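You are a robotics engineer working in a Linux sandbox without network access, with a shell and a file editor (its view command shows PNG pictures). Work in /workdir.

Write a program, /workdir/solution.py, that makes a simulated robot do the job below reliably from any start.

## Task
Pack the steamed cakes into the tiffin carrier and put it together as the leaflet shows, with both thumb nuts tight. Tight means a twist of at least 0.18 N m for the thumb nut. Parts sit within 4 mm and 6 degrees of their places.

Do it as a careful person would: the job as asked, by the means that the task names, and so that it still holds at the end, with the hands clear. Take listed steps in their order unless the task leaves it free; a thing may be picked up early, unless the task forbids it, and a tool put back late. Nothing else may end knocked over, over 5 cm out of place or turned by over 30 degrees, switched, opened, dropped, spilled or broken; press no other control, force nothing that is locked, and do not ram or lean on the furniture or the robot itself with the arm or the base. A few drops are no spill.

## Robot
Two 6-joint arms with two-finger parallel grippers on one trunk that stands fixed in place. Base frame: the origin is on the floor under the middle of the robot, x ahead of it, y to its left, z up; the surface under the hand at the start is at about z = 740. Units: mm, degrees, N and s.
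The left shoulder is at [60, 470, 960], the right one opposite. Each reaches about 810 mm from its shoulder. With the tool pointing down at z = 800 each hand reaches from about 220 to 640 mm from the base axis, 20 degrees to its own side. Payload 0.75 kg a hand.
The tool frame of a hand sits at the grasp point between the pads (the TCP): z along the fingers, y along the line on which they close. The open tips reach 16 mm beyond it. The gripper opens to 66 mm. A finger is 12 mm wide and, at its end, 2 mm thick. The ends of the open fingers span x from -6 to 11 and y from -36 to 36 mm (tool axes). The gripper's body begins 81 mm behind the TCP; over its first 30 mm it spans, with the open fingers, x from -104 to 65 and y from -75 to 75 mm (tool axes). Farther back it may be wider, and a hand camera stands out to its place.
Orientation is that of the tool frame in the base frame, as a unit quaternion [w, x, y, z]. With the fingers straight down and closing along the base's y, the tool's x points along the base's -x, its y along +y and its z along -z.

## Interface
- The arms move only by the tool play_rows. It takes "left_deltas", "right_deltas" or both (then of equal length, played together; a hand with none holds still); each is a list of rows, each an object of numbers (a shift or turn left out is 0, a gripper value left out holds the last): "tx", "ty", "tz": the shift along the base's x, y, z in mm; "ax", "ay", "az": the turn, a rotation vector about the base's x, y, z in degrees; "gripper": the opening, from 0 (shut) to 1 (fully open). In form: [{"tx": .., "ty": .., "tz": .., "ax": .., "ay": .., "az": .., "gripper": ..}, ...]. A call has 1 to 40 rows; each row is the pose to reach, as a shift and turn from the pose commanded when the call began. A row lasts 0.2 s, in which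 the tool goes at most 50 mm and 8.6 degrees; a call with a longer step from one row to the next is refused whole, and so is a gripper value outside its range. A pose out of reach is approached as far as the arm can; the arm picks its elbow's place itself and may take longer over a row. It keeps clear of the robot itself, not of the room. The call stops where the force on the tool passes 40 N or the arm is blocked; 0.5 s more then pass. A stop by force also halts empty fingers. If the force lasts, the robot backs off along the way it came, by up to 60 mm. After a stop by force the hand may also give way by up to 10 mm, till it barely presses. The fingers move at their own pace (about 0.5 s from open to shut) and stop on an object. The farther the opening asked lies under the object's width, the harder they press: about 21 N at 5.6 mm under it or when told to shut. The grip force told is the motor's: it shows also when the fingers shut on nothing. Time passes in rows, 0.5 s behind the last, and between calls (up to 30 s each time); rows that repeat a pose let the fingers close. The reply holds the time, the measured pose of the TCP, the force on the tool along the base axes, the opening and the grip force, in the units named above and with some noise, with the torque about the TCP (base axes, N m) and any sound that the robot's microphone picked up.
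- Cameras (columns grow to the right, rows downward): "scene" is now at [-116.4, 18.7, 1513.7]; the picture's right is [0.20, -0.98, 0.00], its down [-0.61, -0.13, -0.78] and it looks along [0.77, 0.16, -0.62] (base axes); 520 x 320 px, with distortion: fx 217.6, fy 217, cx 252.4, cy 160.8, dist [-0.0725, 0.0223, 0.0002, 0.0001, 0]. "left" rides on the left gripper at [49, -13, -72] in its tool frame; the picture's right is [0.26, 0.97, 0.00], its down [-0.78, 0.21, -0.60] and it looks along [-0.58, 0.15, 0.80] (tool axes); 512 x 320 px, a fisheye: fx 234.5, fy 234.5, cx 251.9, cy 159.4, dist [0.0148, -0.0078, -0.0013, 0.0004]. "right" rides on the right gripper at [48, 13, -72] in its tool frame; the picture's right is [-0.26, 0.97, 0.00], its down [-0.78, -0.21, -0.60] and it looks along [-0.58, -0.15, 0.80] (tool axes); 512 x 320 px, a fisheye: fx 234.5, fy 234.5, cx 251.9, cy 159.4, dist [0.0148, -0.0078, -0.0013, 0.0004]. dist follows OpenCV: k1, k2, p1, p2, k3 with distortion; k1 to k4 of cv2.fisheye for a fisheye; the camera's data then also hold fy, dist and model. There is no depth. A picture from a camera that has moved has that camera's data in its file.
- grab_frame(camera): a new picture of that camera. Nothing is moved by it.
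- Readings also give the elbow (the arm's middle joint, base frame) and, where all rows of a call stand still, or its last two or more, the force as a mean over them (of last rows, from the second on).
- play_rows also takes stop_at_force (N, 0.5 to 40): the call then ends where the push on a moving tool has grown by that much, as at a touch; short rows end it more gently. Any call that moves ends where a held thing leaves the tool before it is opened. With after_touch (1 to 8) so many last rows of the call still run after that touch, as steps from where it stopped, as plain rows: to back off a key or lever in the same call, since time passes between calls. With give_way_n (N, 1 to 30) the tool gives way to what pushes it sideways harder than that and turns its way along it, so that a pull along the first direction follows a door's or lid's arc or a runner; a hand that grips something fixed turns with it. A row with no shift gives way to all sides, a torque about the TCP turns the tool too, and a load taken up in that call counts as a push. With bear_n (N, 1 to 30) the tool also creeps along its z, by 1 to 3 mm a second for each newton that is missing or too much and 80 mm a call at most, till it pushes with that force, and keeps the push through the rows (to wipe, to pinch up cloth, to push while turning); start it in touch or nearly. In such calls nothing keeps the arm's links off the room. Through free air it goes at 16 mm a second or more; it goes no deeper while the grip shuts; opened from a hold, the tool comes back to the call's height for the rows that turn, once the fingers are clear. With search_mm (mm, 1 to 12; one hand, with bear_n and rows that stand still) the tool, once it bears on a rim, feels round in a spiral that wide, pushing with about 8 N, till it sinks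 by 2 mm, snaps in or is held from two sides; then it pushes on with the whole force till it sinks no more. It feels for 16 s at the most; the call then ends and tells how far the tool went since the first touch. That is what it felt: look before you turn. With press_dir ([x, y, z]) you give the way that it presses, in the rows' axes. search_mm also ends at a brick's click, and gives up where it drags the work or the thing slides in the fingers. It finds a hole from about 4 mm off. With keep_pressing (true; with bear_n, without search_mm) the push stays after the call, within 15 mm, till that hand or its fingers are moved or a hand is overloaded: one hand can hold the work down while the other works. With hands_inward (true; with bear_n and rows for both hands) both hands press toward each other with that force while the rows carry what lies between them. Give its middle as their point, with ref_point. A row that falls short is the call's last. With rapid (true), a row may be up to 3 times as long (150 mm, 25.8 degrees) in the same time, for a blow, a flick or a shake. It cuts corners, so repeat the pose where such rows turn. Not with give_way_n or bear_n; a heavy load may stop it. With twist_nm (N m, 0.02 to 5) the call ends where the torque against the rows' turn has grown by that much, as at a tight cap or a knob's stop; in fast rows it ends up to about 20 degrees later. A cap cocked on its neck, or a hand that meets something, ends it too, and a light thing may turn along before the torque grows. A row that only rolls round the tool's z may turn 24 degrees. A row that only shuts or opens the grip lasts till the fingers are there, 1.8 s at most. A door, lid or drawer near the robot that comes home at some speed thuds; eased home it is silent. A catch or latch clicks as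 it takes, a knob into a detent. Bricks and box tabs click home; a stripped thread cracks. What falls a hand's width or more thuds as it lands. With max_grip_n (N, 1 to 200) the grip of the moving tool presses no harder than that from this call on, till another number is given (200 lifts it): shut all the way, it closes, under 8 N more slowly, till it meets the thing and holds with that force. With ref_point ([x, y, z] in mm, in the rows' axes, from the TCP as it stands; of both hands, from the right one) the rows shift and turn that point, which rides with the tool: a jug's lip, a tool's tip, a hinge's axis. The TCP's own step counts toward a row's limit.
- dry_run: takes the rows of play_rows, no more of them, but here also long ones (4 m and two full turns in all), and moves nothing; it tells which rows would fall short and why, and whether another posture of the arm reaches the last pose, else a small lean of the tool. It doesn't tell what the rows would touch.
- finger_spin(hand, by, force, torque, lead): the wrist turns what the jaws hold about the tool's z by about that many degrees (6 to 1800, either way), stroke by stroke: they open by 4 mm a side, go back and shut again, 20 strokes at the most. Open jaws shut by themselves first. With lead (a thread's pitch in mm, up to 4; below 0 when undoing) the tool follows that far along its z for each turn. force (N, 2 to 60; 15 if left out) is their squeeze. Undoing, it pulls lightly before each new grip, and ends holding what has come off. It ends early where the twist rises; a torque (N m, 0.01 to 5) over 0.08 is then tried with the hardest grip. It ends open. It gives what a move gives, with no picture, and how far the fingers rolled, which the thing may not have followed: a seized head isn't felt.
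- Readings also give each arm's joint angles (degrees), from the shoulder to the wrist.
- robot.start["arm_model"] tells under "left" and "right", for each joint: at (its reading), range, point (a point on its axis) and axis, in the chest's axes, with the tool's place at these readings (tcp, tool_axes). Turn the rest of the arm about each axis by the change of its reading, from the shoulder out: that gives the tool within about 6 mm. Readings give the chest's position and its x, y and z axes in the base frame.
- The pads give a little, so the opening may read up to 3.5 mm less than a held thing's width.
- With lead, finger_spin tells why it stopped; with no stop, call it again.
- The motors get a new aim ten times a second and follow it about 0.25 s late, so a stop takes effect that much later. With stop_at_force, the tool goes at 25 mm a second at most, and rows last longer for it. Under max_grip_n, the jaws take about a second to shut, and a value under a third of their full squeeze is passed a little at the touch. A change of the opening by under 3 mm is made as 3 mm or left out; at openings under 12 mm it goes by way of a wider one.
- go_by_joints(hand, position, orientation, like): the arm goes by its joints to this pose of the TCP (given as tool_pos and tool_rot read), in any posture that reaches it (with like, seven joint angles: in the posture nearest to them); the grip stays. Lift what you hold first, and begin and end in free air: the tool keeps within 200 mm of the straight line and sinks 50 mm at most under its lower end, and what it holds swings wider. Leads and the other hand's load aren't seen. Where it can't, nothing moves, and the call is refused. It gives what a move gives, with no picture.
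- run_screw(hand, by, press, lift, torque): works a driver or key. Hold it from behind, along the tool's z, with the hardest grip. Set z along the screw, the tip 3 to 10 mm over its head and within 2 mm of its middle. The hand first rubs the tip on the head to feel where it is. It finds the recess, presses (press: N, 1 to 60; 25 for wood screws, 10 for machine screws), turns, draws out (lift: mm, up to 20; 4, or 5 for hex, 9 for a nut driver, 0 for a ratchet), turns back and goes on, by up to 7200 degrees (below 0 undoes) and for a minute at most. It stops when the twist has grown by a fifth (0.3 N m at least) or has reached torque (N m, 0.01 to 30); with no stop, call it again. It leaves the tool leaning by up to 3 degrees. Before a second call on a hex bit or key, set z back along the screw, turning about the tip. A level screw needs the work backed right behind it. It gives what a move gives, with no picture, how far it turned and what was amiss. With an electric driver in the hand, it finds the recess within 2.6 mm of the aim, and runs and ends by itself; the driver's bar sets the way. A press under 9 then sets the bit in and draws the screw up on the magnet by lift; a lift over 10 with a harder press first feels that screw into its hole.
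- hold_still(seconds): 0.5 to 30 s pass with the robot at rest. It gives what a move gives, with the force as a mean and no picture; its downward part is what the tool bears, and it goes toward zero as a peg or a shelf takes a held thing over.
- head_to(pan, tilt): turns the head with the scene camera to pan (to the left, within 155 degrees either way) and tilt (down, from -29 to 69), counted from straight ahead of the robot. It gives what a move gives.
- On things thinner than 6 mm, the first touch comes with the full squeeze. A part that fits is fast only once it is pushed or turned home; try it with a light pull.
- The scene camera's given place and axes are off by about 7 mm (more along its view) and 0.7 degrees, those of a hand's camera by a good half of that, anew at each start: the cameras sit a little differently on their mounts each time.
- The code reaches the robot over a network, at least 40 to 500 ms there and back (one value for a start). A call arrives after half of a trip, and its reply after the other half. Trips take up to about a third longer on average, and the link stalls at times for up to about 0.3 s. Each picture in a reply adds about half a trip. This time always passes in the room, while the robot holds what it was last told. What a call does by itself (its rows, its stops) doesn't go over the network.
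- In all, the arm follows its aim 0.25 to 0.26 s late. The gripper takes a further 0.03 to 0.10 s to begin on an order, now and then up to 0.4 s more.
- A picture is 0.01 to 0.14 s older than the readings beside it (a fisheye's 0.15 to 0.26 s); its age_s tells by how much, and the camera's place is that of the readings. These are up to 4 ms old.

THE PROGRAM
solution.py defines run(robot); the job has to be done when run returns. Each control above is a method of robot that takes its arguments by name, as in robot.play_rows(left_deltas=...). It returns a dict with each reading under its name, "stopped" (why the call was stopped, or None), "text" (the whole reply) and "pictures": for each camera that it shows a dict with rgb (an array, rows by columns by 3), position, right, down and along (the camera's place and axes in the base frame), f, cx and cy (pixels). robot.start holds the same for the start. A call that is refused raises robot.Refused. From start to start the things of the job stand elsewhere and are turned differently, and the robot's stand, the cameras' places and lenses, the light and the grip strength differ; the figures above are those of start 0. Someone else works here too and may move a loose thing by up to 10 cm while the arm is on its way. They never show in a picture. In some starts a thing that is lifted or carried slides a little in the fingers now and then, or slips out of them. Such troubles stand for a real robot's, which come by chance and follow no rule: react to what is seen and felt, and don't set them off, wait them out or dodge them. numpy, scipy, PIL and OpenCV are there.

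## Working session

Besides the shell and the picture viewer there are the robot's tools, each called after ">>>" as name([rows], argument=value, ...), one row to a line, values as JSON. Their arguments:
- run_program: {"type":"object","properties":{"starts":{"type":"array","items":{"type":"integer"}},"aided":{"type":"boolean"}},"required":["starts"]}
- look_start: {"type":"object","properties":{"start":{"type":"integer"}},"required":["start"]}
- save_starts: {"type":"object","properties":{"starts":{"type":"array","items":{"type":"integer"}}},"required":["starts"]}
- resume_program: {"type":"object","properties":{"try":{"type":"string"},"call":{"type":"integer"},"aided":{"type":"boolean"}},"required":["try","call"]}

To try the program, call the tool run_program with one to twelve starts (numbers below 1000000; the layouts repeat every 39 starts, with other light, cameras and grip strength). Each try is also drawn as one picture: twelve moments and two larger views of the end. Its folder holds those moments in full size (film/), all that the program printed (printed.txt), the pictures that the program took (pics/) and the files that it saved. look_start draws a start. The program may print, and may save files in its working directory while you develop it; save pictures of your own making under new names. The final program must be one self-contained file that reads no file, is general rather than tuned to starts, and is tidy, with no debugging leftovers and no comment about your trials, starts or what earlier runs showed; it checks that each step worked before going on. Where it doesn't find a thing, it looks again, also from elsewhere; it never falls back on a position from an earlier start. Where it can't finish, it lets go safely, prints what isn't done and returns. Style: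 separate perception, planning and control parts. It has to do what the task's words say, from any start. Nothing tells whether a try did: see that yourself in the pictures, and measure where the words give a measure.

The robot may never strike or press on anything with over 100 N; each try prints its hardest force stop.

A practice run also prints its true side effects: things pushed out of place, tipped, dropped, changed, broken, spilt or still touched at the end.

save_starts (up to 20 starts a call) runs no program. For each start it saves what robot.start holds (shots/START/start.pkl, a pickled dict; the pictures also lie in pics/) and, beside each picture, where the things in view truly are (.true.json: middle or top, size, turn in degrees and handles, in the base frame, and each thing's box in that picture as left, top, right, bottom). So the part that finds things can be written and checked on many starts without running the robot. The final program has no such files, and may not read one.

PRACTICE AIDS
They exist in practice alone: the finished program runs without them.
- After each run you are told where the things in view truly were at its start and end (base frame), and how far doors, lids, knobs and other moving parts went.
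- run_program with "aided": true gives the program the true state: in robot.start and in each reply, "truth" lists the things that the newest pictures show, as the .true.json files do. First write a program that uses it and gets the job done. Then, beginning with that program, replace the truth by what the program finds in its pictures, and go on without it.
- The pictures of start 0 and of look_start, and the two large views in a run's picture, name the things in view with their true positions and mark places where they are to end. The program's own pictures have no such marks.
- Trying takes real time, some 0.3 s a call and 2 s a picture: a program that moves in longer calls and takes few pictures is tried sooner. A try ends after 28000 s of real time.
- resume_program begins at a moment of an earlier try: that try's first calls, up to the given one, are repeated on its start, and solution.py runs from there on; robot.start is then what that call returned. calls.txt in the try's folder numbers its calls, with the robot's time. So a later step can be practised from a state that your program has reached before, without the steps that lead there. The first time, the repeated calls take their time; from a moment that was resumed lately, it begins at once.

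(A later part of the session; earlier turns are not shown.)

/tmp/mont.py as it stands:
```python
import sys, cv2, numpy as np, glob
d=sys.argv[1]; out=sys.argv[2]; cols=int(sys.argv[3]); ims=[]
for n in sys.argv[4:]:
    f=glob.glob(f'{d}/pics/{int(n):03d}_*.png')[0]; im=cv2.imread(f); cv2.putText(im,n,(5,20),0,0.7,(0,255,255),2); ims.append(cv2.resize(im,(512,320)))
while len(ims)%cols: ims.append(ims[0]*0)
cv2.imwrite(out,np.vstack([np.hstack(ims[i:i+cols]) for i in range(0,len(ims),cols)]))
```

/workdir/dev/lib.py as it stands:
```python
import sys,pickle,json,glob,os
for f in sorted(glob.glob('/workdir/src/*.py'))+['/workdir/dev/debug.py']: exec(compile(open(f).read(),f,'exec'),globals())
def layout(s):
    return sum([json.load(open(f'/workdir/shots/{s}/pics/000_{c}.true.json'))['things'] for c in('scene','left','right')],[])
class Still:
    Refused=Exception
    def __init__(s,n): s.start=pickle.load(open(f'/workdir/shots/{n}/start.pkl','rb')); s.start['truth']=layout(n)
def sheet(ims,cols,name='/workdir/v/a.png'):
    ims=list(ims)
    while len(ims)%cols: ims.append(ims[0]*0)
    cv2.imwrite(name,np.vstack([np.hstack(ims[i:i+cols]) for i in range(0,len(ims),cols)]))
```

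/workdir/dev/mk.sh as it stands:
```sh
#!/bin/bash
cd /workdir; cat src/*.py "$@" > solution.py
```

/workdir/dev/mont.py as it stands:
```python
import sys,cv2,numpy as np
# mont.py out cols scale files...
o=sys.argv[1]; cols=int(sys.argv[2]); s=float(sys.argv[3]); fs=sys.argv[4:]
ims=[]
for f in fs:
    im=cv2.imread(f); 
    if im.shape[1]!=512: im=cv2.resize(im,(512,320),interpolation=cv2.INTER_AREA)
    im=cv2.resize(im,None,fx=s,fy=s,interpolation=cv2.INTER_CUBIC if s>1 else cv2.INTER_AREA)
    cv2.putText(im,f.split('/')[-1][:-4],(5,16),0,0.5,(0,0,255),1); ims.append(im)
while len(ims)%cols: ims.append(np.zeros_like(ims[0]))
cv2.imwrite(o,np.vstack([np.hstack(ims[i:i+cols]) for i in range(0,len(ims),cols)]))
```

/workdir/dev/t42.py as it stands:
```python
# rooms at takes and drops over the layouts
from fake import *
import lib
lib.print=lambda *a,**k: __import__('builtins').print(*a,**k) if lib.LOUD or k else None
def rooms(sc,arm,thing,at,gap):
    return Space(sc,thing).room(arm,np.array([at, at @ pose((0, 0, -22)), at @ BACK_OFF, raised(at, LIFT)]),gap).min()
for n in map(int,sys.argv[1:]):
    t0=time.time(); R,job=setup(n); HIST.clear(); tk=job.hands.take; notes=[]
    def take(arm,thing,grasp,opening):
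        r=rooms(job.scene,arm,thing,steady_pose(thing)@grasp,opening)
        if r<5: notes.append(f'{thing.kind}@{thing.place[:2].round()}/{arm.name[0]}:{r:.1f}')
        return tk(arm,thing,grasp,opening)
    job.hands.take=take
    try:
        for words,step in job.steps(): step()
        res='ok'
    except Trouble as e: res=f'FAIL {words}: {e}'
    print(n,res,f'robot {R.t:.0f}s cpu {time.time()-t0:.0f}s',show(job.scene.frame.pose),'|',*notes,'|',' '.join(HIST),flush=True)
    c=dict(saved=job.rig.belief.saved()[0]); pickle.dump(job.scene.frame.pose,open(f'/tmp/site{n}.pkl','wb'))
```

```bash
cd /workdir; pkill -f t42.py; dev/mk.sh; sed -n 1,60p solution.py; python3 -m pyflakes solution.py 2>&1 | head; awk 'length>120{print FNR}' solution.py; grep -nE "open\(|pickle|truth|start [0-9]|trial|TODO|debug" solution.py; wc solution.py; python3 -c "import solution"
```

```text
"""Packs six steamed cakes into a tiffin carrier and assembles it as its leaflet shows.

Units are mm, degrees, N and s; a pose is a 4 x 4 matrix in the robot's base frame.
The parts, in order: geometry, shapes, perception, planning, control, the job.
"""
import contextlib
import functools
import itertools
from collections import namedtuple

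import cv2
import numpy as np
from scipy.spatial import ConvexHull, cKDTree
from scipy.spatial.transform import Rotation

# ======================================================================================
# Geometry
# ======================================================================================

UP = np.array([0.0, 0.0, 1.0])
norm = np.linalg.norm


def unit(v):
    v = np.asarray(v, float)
    return v / np.maximum(norm(v, axis=-1, keepdims=True), 1e-12)


def turn(vector):
    """Rotation matrix of a rotation vector."""
    return Rotation.from_rotvec(np.radians(vector)).as_matrix()


def turn_of(matrix):
    """Rotation vector of a rotation matrix or pose."""
    return np.degrees(Rotation.from_matrix(matrix[:3, :3]).as_rotvec())


def about(axis, angle):
    """Rotation matrices about the x, y or z axis (0, 1 or 2), for one angle or an array of them."""
    c, s = np.cos(np.radians(angle)), np.sin(np.radians(angle))
    i, j = (axis + 1) % 3, (axis + 2) % 3
    result = np.zeros(np.shape(angle) + (3, 3))
    result[..., axis, axis] = 1
    result[..., i, i], result[..., i, j], result[..., j, i], result[..., j, j] = c, -s, s, c
    return result


def pose(position=(0, 0, 0), rotation=np.eye(3)):
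    """A pose, or an array of poses from arrays of positions or rotations."""
    result = np.zeros(np.broadcast_shapes(np.shape(position)[:-1], rotation.shape[:-2]) + (4, 4))
    result[..., :3, :3], result[..., :3, 3], result[..., 3, 3] = rotation[..., :3, :3], position, 1
    return result


def flat_pose(x, y, z, yaw=0.0):
    return pose((x, y, z), about(2, yaw))


def inverse(p):
python3.13: No module named pyflakes
  2502  14898 125126 solution.py
```

```bash
cd /workdir; cp solution.py old/solution_v14.py; cp -r src old/src_v14
```

```text
(no output)
```

>>> run_program(starts=[1031,1033,1035,1037,1039,1041,1043,1045,1048,1050,1054,1068])

```text
start 1031: the program ran to its end; ended at 1454 s after 690 calls; force stops 0; side effects: none; picture: runs/036_start1031/film.png
truly, at the start (base frame, mm): tiffin frame middle [596.0, 151.0, 842.0], turned -89.0 degrees; green tiffin pan middle [616.0, 369.0, 774.0], turned -89.0 degrees; green steamed cake middle [406.0, 540.0, 768.0], turned 121.0 degrees; green steamed cake middle [630.0, -299.0, 760.0], turned -37.0 degrees; yellow tiffin pan middle [625.0, -67.0, 774.0], turned -89.0 degrees; brown steamed cake middle [480.0, 510.0, 768.0], turned -159.0 degrees; brown steamed cake middle [638.0, -196.0, 768.0], turned -155.0 degrees; pink tiffin pan middle [434.0, 374.0, 774.0], turned 160.0 degrees; pink steamed cake middle [660.0, 541.0, 768.0], turned -114.0 degrees; pink steamed cake middle [400.0, -194.0, 768.0], turned -170.0 degrees; tiffin cover middle [467.0, -70.0, 760.0], turned -89.0 degrees; carrying handle middle [483.0, 149.0, 778.0], turned -89.0 degrees; thumb nut middle [403.0, 244.0, 756.0], turned 60.0 degrees; thumb nut middle [415.0, 81.0, 756.0], turned -120.0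 degrees; black work board middle [541.0, 150.0, 744.0], turned -89.0 degrees
truly, at the end (base frame, mm): tiffin frame middle [504.0, 208.0, 842.0], turned -121.0 degrees; green tiffin pan middle [503.0, 208.0, 790.0], turned -121.0 degrees; yellow tiffin pan middle [504.0, 207.0, 840.0], turned -121.0 degrees; pink tiffin pan middle [503.0, 207.0, 890.0], turned -122.0 degrees; tiffin cover middle [504.0, 208.0, 926.0], turned -122.0 degrees; carrying handle middle [503.0, 207.0, 948.0], turned -122.0 degrees; thumb nut middle [543.0, 273.0, 930.0], turned -48.0 degrees; thumb nut middle [465.0, 142.0, 931.0], turned 73.0 degrees; prayer mat middle [570.0, -445.0, 742.0], its own corners [[392.0, -327.0, 741.0], [392.0, -566.0, 741.0], [749.0, -568.0, 741.0], [749.0, -321.0, 741.0]], 100% lying open
The carrier is packed and put together, and both thumb nuts are tight.

start 1033: the program ran to its end; ended at 1469 s after 725 calls; force stops 0; side effects: none; picture: runs/036_start1033/film.png
truly, at the start (base frame, mm): tiffin frame middle [543.0, 204.0, 842.0], turned -104.0 degrees; green tiffin pan middle [591.0, 557.0, 774.0], turned -16.0 degrees; green steamed cake middle [326.0, 541.0, 768.0], turned 58.0 degrees; green steamed cake middle [432.0, -176.0, 768.0], turned 37.0 degrees; yellow tiffin pan middle [525.0, -33.0, 774.0], turned -90.0 degrees; brown steamed cake middle [445.0, 550.0, 768.0], turned -90.0 degrees; brown steamed cake middle [503.0, -219.0, 768.0], turned -172.0 degrees; pink tiffin pan middle [367.0, 403.0, 774.0], turned -90.0 degrees; pink steamed cake middle [382.0, 623.0, 763.0], turned 30.0 degrees; pink steamed cake middle [309.0, -190.0, 768.0], turned -174.0 degrees; tiffin cover middle [358.0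, 2.0, 760.0], turned -4.0 degrees; carrying handle middle [387.0, 185.0, 778.0], turned -90.0 degrees; thumb nut middle [593.0, 392.0, 756.0], turned 179.0 degrees; thumb nut middle [295.0, 111.0, 756.0], turned -116.0 degrees; black work board middle [445.0, 185.0, 744.0], turned -90.0 degrees; prayer mat middle [470.0, -395.0, 742.0], its own corners [[292.0, -277.0, 741.0], [292.0, -516.0, 741.0], [649.0, -518.0, 741.0], [649.0, -271.0, 741.0]], 100% lying open
truly, at the end (base frame, mm): tiffin frame middle [513.0, 245.0, 842.0], turned -104.0 degrees; green tiffin pan middle [513.0, 244.0, 790.0], turned 77.0 degrees; yellow tiffin pan middle [513.0, 245.0, 840.0], turned -103.0 degrees; pink tiffin pan middle [513.0, 244.0, 890.0], turned 76.0 degrees; tiffin cover middle [512.0, 245.0, 926.0], turned 76.0 degrees; carrying handle middle [513.0, 244.0, 948.0], turned 76.0 degrees; thumb nut middle [496.0, 171.0, 930.0], turned 41.0 degrees; thumb nut middle [531.0, 319.0, 930.0], turned 147.0 degrees; prayer mat middle [470.0, -395.0, 742.0], its own corners [[292.0, -277.0, 741.0], [292.0, -516.0, 741.0], [649.0, -518.0, 741.0], [649.0, -271.0, 741.0]], 100% lying open; black work board middle [445.0, 185.0, 744.0], turned -90.0 degrees
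The carrier is packed and put together, and both thumb nuts are tight.

start 1035: the program ran to its end; ended at 1474 s after 687 calls; force stops 0; side effects: none; picture: runs/036_start1035/film.png
truly, at the start (base frame, mm): tiffin frame middle [549.0, 305.0, 842.0], turned -91.0 degrees; green tiffin pan middle [579.0, 522.0, 774.0], turned -91.0 degrees; green steamed cake middle [400.0, 707.0, 768.0], turned 64.0 degrees; green steamed cake middle [486.0, -59.0, 768.0], turned -91.0 degrees; yellow tiffin pan middle [569.0, 86.0, 774.0], turned -91.0 degrees; brown steamed cake middle [518.0, 713.0, 768.0], turned 54.0 degrees; brown steamed cake middle [569.0, -42.0, 768.0], turned -7.0 degrees; pink tiffin pan middle [372.0, 526.0, 774.0], turned 78.0 degrees; pink steamed cake middle [594.0, 702.0, 768.0], turned -41.0 degrees; pink steamed cake middle [344.0, -68.0, 768.0], turned -120.0 degrees; tiffin cover middle [388.0, 96.0, 760.0], turned -70.0 degrees; carrying handle middle [436.0, 307.0, 778.0], turned -91.0 degrees; thumb nut middle [358.0, 371.0, 756.0], turned 95.0 degrees; thumb nut middle [379.0, 242.0, 756.0], turned 164.0 degrees; black work board middle [494.0, 306.0, 744.0], turned -91.0 degrees; prayer mat middle [520.0, -295.0, 742.0], its own corners [[342.0, -177.0, 741.0], [342.0, -416.0, 741.0], [699.0, -418.0, 741.0], [699.0, -171.0, 741.0]], 100% lying open
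truly, at the end (base frame, mm): tiffin frame middle [552.0, 336.0, 842.0], turned -96.0 degrees; green tiffin pan middle [553.0, 337.0, 790.0], turned -96.0 degrees; yellow tiffin pan middle [553.0, 337.0, 840.0], turned -96.0 degrees; pink tiffin pan middle [553.0, 336.0, 890.0], turned -96.0 degrees; tiffin cover middle [553.0, 336.0, 926.0], turned 84.0 degrees; carrying handle middle [551.0, 337.0, 948.0], turned 85.0 degrees; thumb nut middle [560.0, 411.0, 930.0], turned -145.0 degrees; thumb nut middle [544.0, 260.0, 930.0], turned 13.0 degrees; black work board middle [494.0, 306.0, 744.0], turned -91.0 degrees; prayer mat middle [520.0, -295.0, 742.0], its own corners [[342.0, -177.0, 741.0], [342.0, -416.0, 741.0], [699.0, -418.0, 741.0], [699.0, -171.0, 741.0]], 100% lying open
Trying again: the pink cake is not where it was.
The carrier is packed and put together, and both thumb nuts are tight.

start 1037: the program ran to its end; ended at 490 s after 221 calls; force stops 0; side effects: none; picture: runs/036_start1037/film.png
truly, at the start (base frame, mm): tiffin frame middle [550.0, 85.0, 842.0], turned -90.0 degrees; green tiffin pan middle [575.0, 303.0, 774.0], turned -90.0 degrees; green steamed cake middle [372.0, 492.0, 768.0], turned 82.0 degrees; green steamed cake middle [495.0, -280.0, 768.0], turned -90.0 degrees; yellow tiffin pan middle [575.0, -133.0, 774.0], turned -90.0 degrees; brown steamed cake middle [625.0, 533.0, 761.0], turned -55.0 degrees; brown steamed cake middle [582.0, -332.0, 768.0], turned 170.0 degrees; pink tiffin pan middle [362.0, 303.0, 774.0], turned 58.0 degrees; pink steamed cake middle [528.0, 519.0, 764.0], turned -100.0 degrees; pink steamed cake middle [437.0, -282.0, 768.0], turned -90.0 degrees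; tiffin cover middle [417.0, -133.0, 760.0], turned -90.0 degrees; carrying handle middle [437.0, 85.0, 778.0], turned -90.0 degrees; thumb nut middle [351.0, 148.0, 756.0], turned 128.0 degrees; thumb nut middle [357.0, 34.0, 756.0], turned -9.0 degrees; prayer mat middle [520.0, -495.0, 742.0], its own corners [[342.0, -377.0, 741.0], [342.0, -616.0, 741.0], [699.0, -619.0, 741.0], [699.0, -371.0, 741.0]], 100% lying open; black work board middle [495.0, 85.0, 744.0], turned -90.0 degrees
truly, at the end (base frame, mm): tiffin frame middle [534.0, 312.0, 842.0], turned -90.0 degrees; green tiffin pan middle [535.0, 313.0, 790.0], turned -90.0 degrees; green steamed cake middle [534.0, 341.0, 788.0], turned 83.0 degrees; green steamed cake middle [536.0, 287.0, 788.0], turned -139.0 degrees; yellow tiffin pan middle [405.0, -101.0, 791.0], turned 3.0 degrees; brown steamed cake middle [625.0, 533.0, 761.0], turned -55.0 degrees; brown steamed cake middle [582.0, -332.0, 768.0], turned 170.0 degrees; pink tiffin pan middle [362.0, 303.0, 774.0], turned 58.0 degrees; pink steamed cake middle [528.0, 519.0, 764.0], turned -101.0 degrees; pink steamed cake middle [437.0, -282.0, 768.0], turned -90.0 degrees; tiffin cover middle [417.0, -133.0, 760.0], turned -90.0 degrees; carrying handle middle [437.0, 85.0, 778.0], turned -90.0 degrees; thumb nut middle [351.0, 148.0, 756.0], turned 128.0 degrees; thumb nut middle [357.0, 34.0, 756.0], turned -9.0 degrees; prayer mat middle [520.0, -495.0, 742.0], its own corners [[342.0, -377.0, 741.0], [342.0, -616.0, 741.0], [699.0, -619.0, 741.0], [699.0, -371.0, 741.0]], 100% lying open
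Stopped: a yellow pan is nowhere to be seen. Not done: put the yellow pan on the frame; put a brown cake in the yellow pan; put a brown cake in the yellow pan; put the pink pan on the frame; put a pink cake in the pink pan; put a pink cake in the pink pan; put the cover on; put the handle on; screw a thumb nut on; screw a thumb nut on; tighten the thumb nuts.

start 1039: the program ran to its end; ended at 1311 s after 689 calls; force stops 0; side effects: none; picture: runs/036_start1039/film.png
truly, at the start (base frame, mm): tiffin frame middle [600.0, 186.0, 842.0], turned -89.0 degrees; green tiffin pan middle [655.0, 426.0, 774.0], turned -94.0 degrees; green steamed cake middle [432.0, 623.0, 763.0], turned -90.0 degrees; green steamed cake middle [554.0, -163.0, 768.0], turned -131.0 degrees; yellow tiffin pan middle [627.0, -31.0, 774.0], turned -89.0 degrees; brown steamed cake middle [427.0, 550.0, 768.0], turned -167.0 degrees; brown steamed cake middle [634.0, -178.0, 768.0], turned -89.0 degrees; pink tiffin pan middle [467.0, 391.0, 774.0], turned 27.0 degrees; pink steamed cake middle [589.0, 579.0, 768.0], turned 151.0 degrees; pink steamed cake middle [464.0, -180.0, 768.0], turned -89.0 degrees; tiffin cover middle [469.0, -33.0, 760.0], turned -89.0 degrees; carrying handle middle [487.0, 185.0, 778.0], turned -89.0 degrees; thumb nut middle [419.0, 207.0, 756.0], turned 68.0 degrees; thumb nut middle [436.0, 121.0, 756.0], turned -57.0 degrees; black work board middle [545.0, 186.0, 744.0], turned -89.0 degrees
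truly, at the end (base frame, mm): tiffin frame middle [585.0, 430.0, 842.0], turned -91.0 degrees; green tiffin pan middle [585.0, 431.0, 790.0], turned -91.0 degrees; yellow tiffin pan middle [586.0, 431.0, 840.0], turned -91.0 degrees; pink tiffin pan middle [586.0, 430.0, 890.0], turned 89.0 degrees; tiffin cover middle [584.0, 431.0, 926.0], turned -91.0 degrees; carrying handle middle [584.0, 429.0, 948.0], turned -91.0 degrees; thumb nut middle [586.0, 506.0, 930.0], turned 54.0 degrees; thumb nut middle [583.0, 354.0, 930.0], turned 7.0 degrees; prayer mat middle [570.0, -395.0, 742.0], its own corners [[392.0, -277.0, 741.0], [392.0, -516.0, 741.0], [749.0, -519.0, 741.0], [749.0, -271.0, 741.0]], 100% lying open
Trying again: the brown cake is not where it was.
The carrier is packed and put together, and both thumb nuts are tight.

start 1041: the program ran to its end; ended at 1332 s after 669 calls; force stops 0; side effects: none; picture: runs/036_start1041/film.png
truly, at the start (base frame, mm): tiffin frame middle [500.0, 135.0, 842.0], turned -90.0 degrees; green tiffin pan middle [582.0, 528.0, 774.0], turned 97.0 degrees; green steamed cake middle [322.0, 505.0, 768.0], turned -30.0 degrees; green steamed cake middle [445.0, -230.0, 768.0], turned -90.0 degrees; yellow tiffin pan middle [525.0, -83.0, 774.0], turned -90.0 degrees; brown steamed cake middle [437.0, 474.0, 768.0], turned 177.0 degrees; brown steamed cake middle [514.0, -283.0, 768.0], turned 45.0 degrees; pink tiffin pan middle [367.0, 353.0, 774.0], turned -90.0 degrees; pink steamed cake middle [450.0, 588.0, 760.0], turned 170.0 degrees; pink steamed cake middle [290.0, -234.0, 768.0], turned -167.0 degrees; tiffin cover middle [367.0, -83.0, 760.0], turned -90.0 degrees;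 carrying handle middle [387.0, 135.0, 778.0], turned -90.0 degrees; thumb nut middle [302.0, 188.0, 756.0], turned -50.0 degrees; thumb nut middle [313.0, 102.0, 756.0], turned -8.0 degrees; black work board middle [445.0, 135.0, 744.0], turned -90.0 degrees; prayer mat middle [470.0, -445.0, 742.0], its own corners [[292.0, -327.0, 741.0], [292.0, -566.0, 741.0], [649.0, -568.0, 741.0], [649.0, -321.0, 741.0]], 100% lying open
truly, at the end (base frame, mm): tiffin frame middle [522.0, 305.0, 842.0], turned -90.0 degrees; green tiffin pan middle [522.0, 306.0, 790.0], turned 91.0 degrees; yellow tiffin pan middle [521.0, 305.0, 840.0], turned -90.0 degrees; pink tiffin pan middle [522.0, 304.0, 890.0], turned -90.0 degrees; tiffin cover middle [521.0, 306.0, 926.0], turned -90.0 degrees; carrying handle middle [523.0, 304.0, 948.0], turned -90.0 degrees; thumb nut middle [522.0, 381.0, 930.0], turned -53.0 degrees; thumb nut middle [522.0, 229.0, 930.0], turned -63.0 degrees; prayer mat middle [470.0, -445.0, 742.0], its own corners [[292.0, -327.0, 741.0], [292.0, -566.0, 741.0], [649.0, -568.0, 741.0], [649.0, -321.0, 741.0]], 100% lying open
The carrier is packed and put together, and both thumb nuts are tight.

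start 1043: the program ran to its end; ended at 1518 s after 726 calls; force stops 0; side effects: none; picture: runs/036_start1043/film.png
truly, at the start (base frame, mm): tiffin frame middle [604.0, 251.0, 842.0], turned -93.0 degrees; green tiffin pan middle [639.0, 468.0, 774.0], turned -93.0 degrees; green steamed cake middle [452.0, 634.0, 768.0], turned -87.0 degrees; green steamed cake middle [533.0, -111.0, 768.0], turned -93.0 degrees; yellow tiffin pan middle [619.0, 32.0, 774.0], turned -93.0 degrees; brown steamed cake middle [542.0, 665.0, 768.0], turned 16.0 degrees; brown steamed cake middle [604.0, -155.0, 768.0], turned -21.0 degrees; pink tiffin pan middle [481.0, 475.0, 774.0], turned -93.0 degrees; pink steamed cake middle [627.0, 653.0, 768.0], turned 123.0 degrees; pink steamed cake middle [471.0, -87.0, 768.0], turned 73.0 degrees; tiffin cover middle [461.0, 40.0, 760.0], turned -93.0 degrees; carrying handle middle [491.0, 256.0, 778.0], turned -93.0 degrees; thumb nut middle [394.0, 299.0, 756.0], turned -143.0 degrees; thumb nut middle [408.0, 167.0, 756.0], turned 166.0 degrees; black work board middle [549.0, 254.0, 744.0], turned -93.0 degrees; prayer mat middle [570.0, -345.0, 742.0], its own corners [[392.0, -227.0, 741.0], [392.0, -466.0, 741.0], [749.0, -469.0, 741.0], [749.0, -221.0, 741.0]], 100% lying open
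truly, at the end (base frame, mm): tiffin frame middle [515.0, 273.0, 842.0], turned -93.0 degrees; green tiffin pan middle [516.0, 272.0, 790.0], turned -94.0 degrees; yellow tiffin pan middle [515.0, 273.0, 840.0], turned -93.0 degrees; pink tiffin pan middle [514.0, 272.0, 890.0], turned 87.0 degrees; tiffin cover middle [514.0, 273.0, 926.0], turned -93.0 degrees; carrying handle middle [516.0, 271.0, 948.0], turned -93.0 degrees; thumb nut middle [519.0, 349.0, 930.0], turned -41.0 degrees; thumb nut middle [510.0, 197.0, 930.0], turned -124.0 degrees; prayer mat middle [570.0, -345.0, 742.0], its own corners [[392.0, -227.0, 741.0], [392.0, -466.0, 741.0], [749.0, -469.0, 741.0], [749.0, -221.0, 741.0]], 100% lying open; black work board middle [549.0, 254.0, 744.0], turned -93.0 degrees
Trying again: the left arm was stopped: stopped in row 6 (left hand): the held thing left the tool; the commanded pose is now the measured one.
The carrier is packed and put together, and both thumb nuts are tight.

start 1045: the program ran to its end; ended at 1265 s after 657 calls; force stops 0; side effects: none; picture: runs/036_start1045/film.png
truly, at the start (base frame, mm): tiffin frame middle [600.0, 135.0, 842.0], turned -90.0 degrees; green tiffin pan middle [625.0, 353.0, 774.0], turned -90.0 degrees; green steamed cake middle [408.0, 477.0, 768.0], turned -171.0 degrees; green steamed cake middle [555.0, -234.0, 768.0], turned 125.0 degrees; yellow tiffin pan middle [625.0, -83.0, 774.0], turned -90.0 degrees; brown steamed cake middle [521.0, 510.0, 768.0], turned 22.0 degrees; brown steamed cake middle [641.0, -248.0, 768.0], turned 24.0 degrees; pink tiffin pan middle [467.0, 353.0, 774.0], turned -90.0 degrees; pink steamed cake middle [605.0, 492.0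, 768.0], turned -103.0 degrees; pink steamed cake middle [434.0, -216.0, 768.0], turned -23.0 degrees; tiffin cover middle [467.0, -83.0, 760.0], turned -90.0 degrees; carrying handle middle [487.0, 135.0, 778.0], turned -90.0 degrees; thumb nut middle [371.0, 77.0, 752.0], turned -84.0 degrees; thumb nut middle [436.0, 32.0, 756.0], turned 87.0 degrees; black work board middle [545.0, 135.0, 744.0], turned -90.0 degrees
truly, at the end (base frame, mm): tiffin frame middle [465.0, 237.0, 842.0], turned -89.0 degrees; green tiffin pan middle [465.0, 238.0, 790.0], turned -89.0 degrees; yellow tiffin pan middle [466.0, 236.0, 840.0], turned -89.0 degrees; pink tiffin pan middle [464.0, 236.0, 890.0], turned 91.0 degrees; tiffin cover middle [464.0, 236.0, 926.0], turned -89.0 degrees; carrying handle middle [466.0, 236.0, 948.0], turned -90.0 degrees; thumb nut middle [464.0, 313.0, 931.0], turned -90.0 degrees; thumb nut middle [466.0, 161.0, 931.0], turned 26.0 degrees; prayer mat middle [570.0, -445.0, 742.0], its own corners [[392.0, -327.0, 741.0], [392.0, -566.0, 741.0], [749.0, -569.0, 741.0], [749.0, -321.0, 741.0]], 100% lying open
The carrier is packed and put together, and both thumb nuts are tight.

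start 1048: the program ran to its end; ended at 1451 s after 761 calls; force stops 0; side effects: none; picture: runs/036_start1048/film.png
truly, at the start (base frame, mm): tiffin frame middle [600.0, 185.0, 842.0], turned -90.0 degrees; green tiffin pan middle [625.0, 403.0, 774.0], turned -90.0 degrees; green steamed cake middle [503.0, 579.0, 768.0], turned -26.0 degrees; green steamed cake middle [549.0, -223.0, 768.0], turned 14.0 degrees; yellow tiffin pan middle [658.0, -25.0, 774.0], turned 88.0 degrees; brown steamed cake middle [663.0, 539.0, 768.0], turned -70.0 degrees; brown steamed cake middle [644.0, -223.0, 768.0], turned -33.0 degrees; pink tiffin pan middle [467.0, 403.0, 774.0], turned -90.0 degrees; pink steamed cake middle [634.0, 624.0, 763.0], turned 8.0 degrees; pink steamed cake middle [484.0, -187.0, 768.0], turned -81.0 degrees; tiffin cover middle [467.0, -33.0, 760.0], turned -90.0 degrees; carrying handle middle [487.0, 185.0, 778.0], turned -90.0 degrees; thumb nut middle [391.0, 99.0, 756.0], turned 26.0 degrees; thumb nut middle [430.0, 147.0, 756.0], turned -90.0 degrees; black work board middle [545.0, 185.0, 744.0], turned -90.0 degrees; prayer mat middle [570.0, -395.0, 742.0], its own corners [[392.0, -277.0, 741.0], [392.0, -516.0, 741.0], [749.0, -518.0, 741.0], [749.0, -271.0, 741.0]], 100% lying open
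truly, at the end (base frame, mm): tiffin frame middle [472.0, 200.0, 842.0], turned -109.0 degrees; green tiffin pan middle [470.0, 200.0, 790.0], turned -109.0 degrees; yellow tiffin pan middle [472.0, 200.0, 840.0], turned 71.0 degrees; pink tiffin pan middle [472.0, 200.0, 890.0], turned 71.0 degrees; tiffin cover middle [471.0, 200.0, 926.0], turned -109.0 degrees; carrying handle middle [472.0, 200.0, 948.0], turned -110.0 degrees; thumb nut middle [497.0, 272.0, 930.0], turned -86.0 degrees; thumb nut middle [447.0, 128.0, 931.0], turned 88.0 degrees; prayer mat middle [570.0, -395.0, 742.0], its own corners [[392.0, -277.0, 741.0], [392.0, -516.0, 741.0], [749.0, -518.0, 741.0], [749.0, -271.0, 741.0]], 100% lying open
The carrier is packed and put together, and both thumb nuts are tight.

start 1050: the program ran to its end; ended at 1246 s after 661 calls; force stops 0; side effects: none; picture: runs/036_start1050/film.png
truly, at the start (base frame, mm): tiffin frame middle [514.0, 60.0, 842.0], turned 12.0 degrees; green tiffin pan middle [511.0, 303.0, 774.0], turned -88.0 degrees; green steamed cake middle [315.0, 459.0, 768.0], turned -125.0 degrees; green steamed cake middle [464.0, -264.0, 768.0], turned -165.0 degrees; yellow tiffin pan middle [523.0, -133.0, 774.0], turned -88.0 degrees; brown steamed cake middle [427.0, 485.0, 768.0], turned -62.0 degrees; brown steamed cake middle [538.0, -287.0, 768.0], turned 54.0 degrees; pink tiffin pan middle [353.0, 299.0, 774.0], turned -88.0 degrees; pink steamed cake middle [528.0, 435.0, 768.0], turned 160.0 degrees; pink steamed cake middle [362.0, -284.0, 768.0], turned -88.0 degrees; tiffin cover middle [365.0, -137.0, 760.0], turned -88.0 degrees; carrying handle middle [379.0, 81.0, 778.0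], turned -88.0 degrees; thumb nut middle [300.0, 182.0, 756.0], turned 16.0 degrees; thumb nut middle [323.0, 42.0, 756.0], turned -88.0 degrees; black work board middle [437.0, 83.0, 744.0], turned -88.0 degrees; prayer mat middle [470.0, -495.0, 742.0], its own corners [[292.0, -377.0, 741.0], [292.0, -616.0, 741.0], [649.0, -619.0, 741.0], [649.0, -371.0, 741.0]], 100% lying open
truly, at the end (base frame, mm): tiffin frame middle [476.0, 212.0, 842.0], turned 40.0 degrees; green tiffin pan middle [474.0, 212.0, 790.0], turned -140.0 degrees; yellow tiffin pan middle [476.0, 212.0, 840.0], turned -140.0 degrees; pink tiffin pan middle [475.0, 212.0, 890.0], turned -140.0 degrees; tiffin cover middle [476.0, 213.0, 926.0], turned -140.0 degrees; carrying handle middle [475.0, 211.0, 948.0], turned -141.0 degrees; thumb nut middle [534.0, 261.0, 930.0], turned 51.0 degrees; thumb nut middle [418.0, 163.0, 930.0], turned -121.0 degrees; prayer mat middle [470.0, -495.0, 742.0], its own corners [[292.0, -377.0, 741.0], [292.0, -616.0, 741.0], [649.0, -619.0, 741.0], [649.0, -371.0, 741.0]], 100% lying open
The carrier is packed and put together, and both thumb nuts are tight.

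start 1054: the program ran to its end; ended at 885 s after 385 calls; force stops 0; side effects: none; picture: runs/036_start1054/film.png
truly, at the start (base frame, mm): tiffin frame middle [600.0, 185.0, 842.0], turned -90.0 degrees; green tiffin pan middle [625.0, 403.0, 774.0], turned -90.0 degrees; green steamed cake middle [650.0, 639.0, 760.0], turned -37.0 degrees; green steamed cake middle [523.0, -221.0, 768.0], turned -63.0 degrees; yellow tiffin pan middle [625.0, -33.0, 774.0], turned -90.0 degrees; brown steamed cake middle [525.0, 621.0, 764.0], turned -17.0 degrees; brown steamed cake middle [644.0, -213.0, 768.0], turned -127.0 degrees; pink tiffin pan middle [442.0, 408.0, 774.0], turned 28.0 degrees; pink steamed cake middle [599.0, 542.0, 768.0], turned 167.0 degrees; pink steamed cake middle [428.0, -178.0, 768.0], turned 23.0 degrees; tiffin cover middle [467.0, -33.0, 760.0], turned -90.0 degrees; carrying handle middle [487.0, 185.0, 778.0], turned -90.0 degrees; thumb nut middle [376.0, 110.0, 749.0], turned 114.0 degrees; thumb nut middle [430.0, 147.0, 756.0], turned -90.0 degrees; prayer mat middle [570.0, -395.0, 742.0], its own corners [[392.0, -277.0, 741.0], [392.0, -516.0, 741.0], [749.0, -519.0, 741.0], [749.0, -271.0, 741.0]], 100% lying open; black work board middle [545.0, 185.0, 744.0], turned -90.0 degrees
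truly, at the end (base frame, mm): tiffin frame middle [485.0, 230.0, 842.0], turned -89.0 degrees; green tiffin pan middle [484.0, 231.0, 790.0], turned -89.0 degrees; green steamed cake middle [483.0, 257.0, 788.0], turned 62.0 degrees; yellow tiffin pan middle [485.0, 229.0, 840.0], turned -90.0 degrees; brown steamed cake middle [484.0, 255.0, 838.0], turned 114.0 degrees; brown steamed cake middle [485.0, 203.0, 838.0], turned -179.0 degrees; pink tiffin pan middle [479.0, 458.0, 780.0], turned 40.0 degrees; pink steamed cake middle [599.0, 542.0, 768.0], turned 167.0 degrees; pink steamed cake middle [428.0, -178.0, 768.0], turned 24.0 degrees; tiffin cover middle [467.0, -33.0, 760.0], turned -90.0 degrees; carrying handle middle [528.0, 511.0, 778.0], turned -34.0 degrees; thumb nut middle [376.0, 109.0, 749.0], turned 111.0 degrees; thumb nut middle [573.0, 386.0, 756.0], turned -114.0 degrees; prayer mat middle [570.0, -395.0, 742.0], its own corners [[392.0, -277.0, 741.0], [392.0, -516.0, 741.0], [749.0, -519.0, 741.0], [749.0, -271.0, 741.0]], 100% lying open
Trying again: the left arm was stopped: stopped in row 6 (left hand): the held thing left the tool; the commanded pose is now the measured one.
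Trying again: the pink pan is not where it was.
Stopped: the pink pan is not where it was. Not done: put the pink pan on the frame; put a pink cake in the pink pan; put a pink cake in the pink pan; put the cover on; put the handle on; screw a thumb nut on; screw a thumb nut on; tighten the thumb nuts.

start 1068: the program ran to its end; ended at 1350 s after 710 calls; force stops 0; side effects: none; picture: runs/036_start1068/film.png
truly, at the start (base frame, mm): tiffin frame middle [500.0, 185.0, 842.0], turned -90.0 degrees; green tiffin pan middle [555.0, 426.0, 774.0], turned 84.0 degrees; green steamed cake middle [318.0, 621.0, 764.0], turned 63.0 degrees; green steamed cake middle [458.0, -233.0, 768.0], turned -115.0 degrees; yellow tiffin pan middle [525.0, -33.0, 774.0], turned -90.0 degrees; brown steamed cake middle [543.0, 592.0, 768.0], turned 78.0 degrees; brown steamed cake middle [441.0, -157.0, 768.0], turned -168.0 degrees; pink tiffin pan middle [346.0, 402.0, 774.0], turned -160.0 degrees; pink steamed cake middle [478.0, 624.0, 763.0], turned -81.0 degrees; pink steamed cake middle [300.0, -166.0, 768.0], turned 113.0 degrees; tiffin cover middle [323.0, -15.0, 760.0], turned 86.0 degrees; carrying handle middle [387.0, 185.0, 778.0], turned -90.0 degrees; thumb nut middle [603.0, 113.0, 756.0], turned -159.0 degrees; thumb nut middle [330.0, 147.0, 756.0], turned -90.0 degrees; black work board middle [445.0, 185.0, 744.0], turned -90.0 degrees; prayer mat middle [470.0, -395.0, 742.0], its own corners [[292.0, -277.0, 741.0], [292.0, -516.0, 741.0], [649.0, -519.0, 741.0], [649.0, -271.0, 741.0]], 100% lying open
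truly, at the end (base frame, mm): tiffin frame middle [517.0, 300.0, 842.0], turned -92.0 degrees; green tiffin pan middle [518.0, 301.0, 790.0], turned 88.0 degrees; yellow tiffin pan middle [516.0, 300.0, 840.0], turned -92.0 degrees; pink tiffin pan middle [516.0, 301.0, 890.0], turned 88.0 degrees; tiffin cover middle [516.0, 301.0, 926.0], turned -92.0 degrees; carrying handle middle [518.0, 299.0, 948.0], turned 87.0 degrees; thumb nut middle [514.0, 224.0, 930.0], turned -83.0 degrees; thumb nut middle [520.0, 376.0, 930.0], turned -93.0 degrees; prayer mat middle [470.0, -395.0, 742.0], its own corners [[292.0, -277.0, 741.0], [292.0, -516.0, 741.0], [649.0, -519.0, 741.0], [649.0, -271.0, 741.0]], 100% lying open; black work board middle [445.0, 185.0, 744.0], turned -90.0 degrees
The carrier is packed and put together, and both thumb nuts are tight.
```

```bash
cd /workdir; ls runs/036_start1037/pics | grep png | tr '\n' ' '; echo; ls runs/036_start1054/pics | grep png | tr '\n' ' ' | cut -c1200-; cat dev/rp.py dev/replay.py | head -80
```

```text
000_left.png 000_right.png 000_scene.png 003_left.png 006_left.png 008_right.png 011_right.png 013_right.png 016_right.png 018_right.png 022_left.png 025_right.png 027_left.png 030_right.png 032_left.png 035_left.png 038_left.png 043_left.png 045_left.png 048_left.png 054_left.png 059_left.png 061_left.png 063_left.png 070_left.png 073_left.png 076_left.png 080_left.png 083_left.png 085_left.png 087_left.png 090_left.png 092_left.png 096_left.png 099_left.png 103_left.png 106_left.png 111_left.png 113_left.png 118_left.png 120_left.png 123_left.png 125_left.png 129_left.png 132_right.png 136_right.png 139_right.png 144_right.png 148_left.png 154_left.png 159_left.png 161_left.png 163_left.png 168_left.png 171_right.png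 176_right.png 178_right.png 185_right.png 187_right.png 189_right.png 191_right.png 194_right.png 196_right.png 198_right.png 200_right.png 202_right.png 205_left.png 207_right.png 209_left.png 211_left.png 214_left.png 216_left.png 218_left.png 220_left.png 222_right.png 224_right.png 227_right.png 229_right.png 231_left.png 233_left.png 235_right.png 238_right.png 240_left.png 242_right.png 244_left.png 246_left.png 249_left.png 251_left.png 253_left.png 255_left.png 
png 315_left.png 317_left.png 320_left.png 322_left.png 324_left.png 326_left.png 328_left.png 330_left.png 332_left.png 335_left.png 337_left.png 339_left.png 341_left.png 343_left.png 345_left.png 347_left.png 350_left.png 352_left.png 354_left.png 356_left.png 358_left.png 360_left.png 362_left.png 365_left.png 367_left.png 369_left.png 371_left.png 373_left.png 375_left.png 377_left.png 379_left.png 382_left.png 384_left.png 386_left.png 388_left.png 390_left.png 392_left.png 394_left.png 396_left.png 399_left.png 401_left.png 403_left.png 405_left.png 407_left.png 409_left.png 411_left.png 413_left.png 415_left.png 418_left.png 420_left.png 422_left.png 424_left.png 426_left.png 428_left.png 430_left.png 432_left.png 
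from replay import *
class Stop(BaseException): pass
class Again:
    class Refused(Exception): pass
    def __init__(s,run,upto,n=0):
        d=pickle.load(open(f'/workdir/runs/{run}/log.pkl','rb')); s.start=d['start']; s.L=d['log']; s.n=n; s.upto=upto; s.t=0; s.truth=s.start.get('truth'); s.reply={}
    def __getattr__(s,k):
        if k.startswith('__'): raise AttributeError(k)
        def g(**a):
            if s.n>=s.upto: s.asked=(k,a); raise Stop
            kk,aa,r=s.L[s.n]
            if kk!=k and os.environ.get('LAX'):
                if kk=='grab_frame': return {**s.reply,'stopped':None}
                while s.L[s.n][0]!=k:
                    s.reply=s.L[s.n][2]; s.n+=1
                    for arm in s.job.rig.arms: arm.update(s.reply)
                kk,aa,r=s.L[s.n]
            if kk!=k: print('DIVERGED at',s.n+1,k,kk); raise Stop
            s.n+=1; s.truth=r.get('truth') or s.truth; s.t=r.get('time_s',s.t); r=dict(r)
            if k=='grab_frame': r['pictures']={a['camera']:pic(s.L[s.n-1])}
            else: s.reply=r
            return r
        return g
def rerun(run,upto,ck=0):
    R=Again(run,upto,ck); job=R.job=Job(R); first=0
    if ck:
        c=pickle.load(open(f'/workdir/runs/{run}/ck{ck}.pkl','rb')); restore(job,c['state']); first=c['step']
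    try:
        for i,(w,f) in enumerate(job.steps()):
            if i>=first: log('==',w); f()
    except Stop: pass
    return job,R
from lib import *
exec(open('/workdir/dev/full.py').read().split('def run(robot)')[0],globals())
class Rob:
    Refused=Exception; n=0; t=0; truth=None
def load(run,ck,logrun=None):
    c=pickle.load(open(f'../runs/{run}/ck{ck}.pkl','rb')); R=Rob(); R.start=c['start']; job=Job(R); restore(job,c['state'])
    L=pickle.load(open(f'../runs/{logrun or run}/log.pkl','rb'))['log']
    return job,(L if logrun else L[ck:])
def pic(entry):
    k,a,r=entry; p=dict(r['pictures'][a['camera']]); p['rgb']=cv2.imdecode(r['jpg'],1); return p
```

View /workdir/runs/036_start1037/film.png

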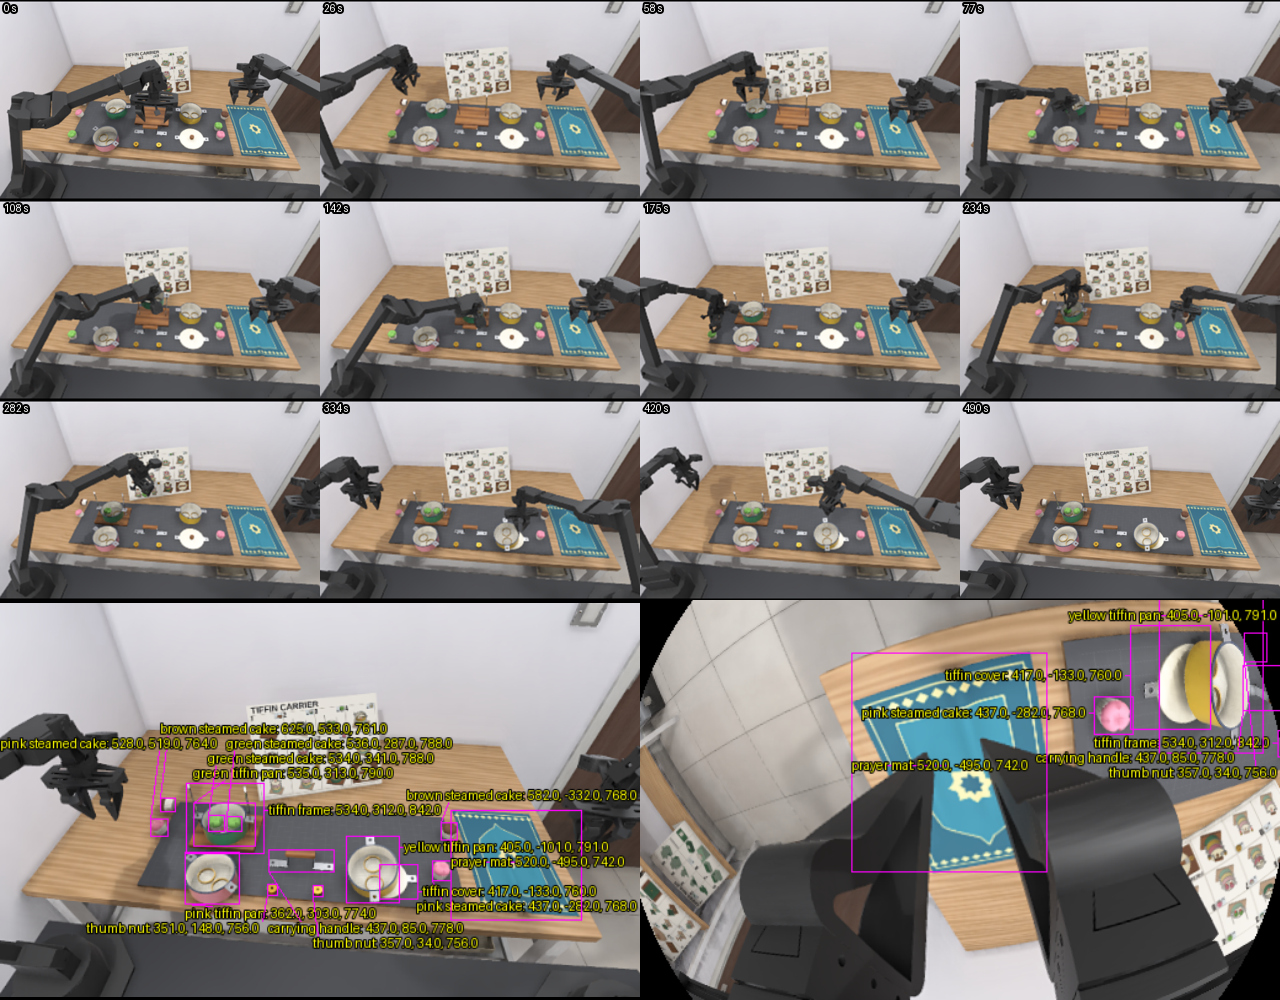

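View /workdir/runs/036_start1054/film.png

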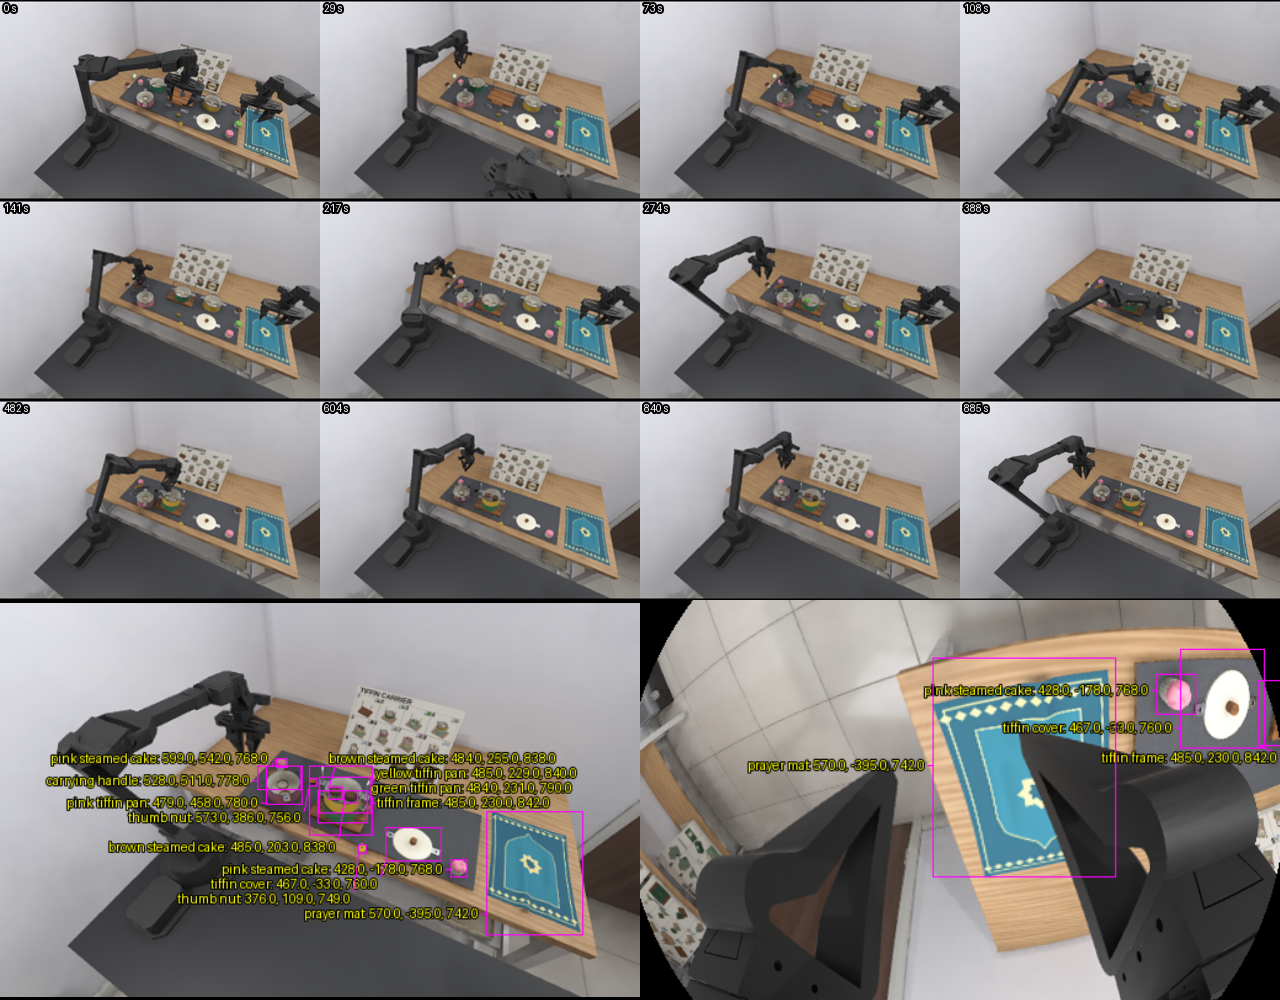

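```bash
cd /workdir; python3 /tmp/mont.py runs/036_start1037 v/a.png 3 8 11 13 16 18 25 30 132 136 171 176 178 185 187 189; python3 /tmp/mont.py runs/036_start1054 v/b.png 3 $(ls runs/036_start1054/pics | grep png | cut -c1-3 | awk '$1>288 && $1<326' | tail -15 | tr '\n' ' ')
```

```text
(no output)
```

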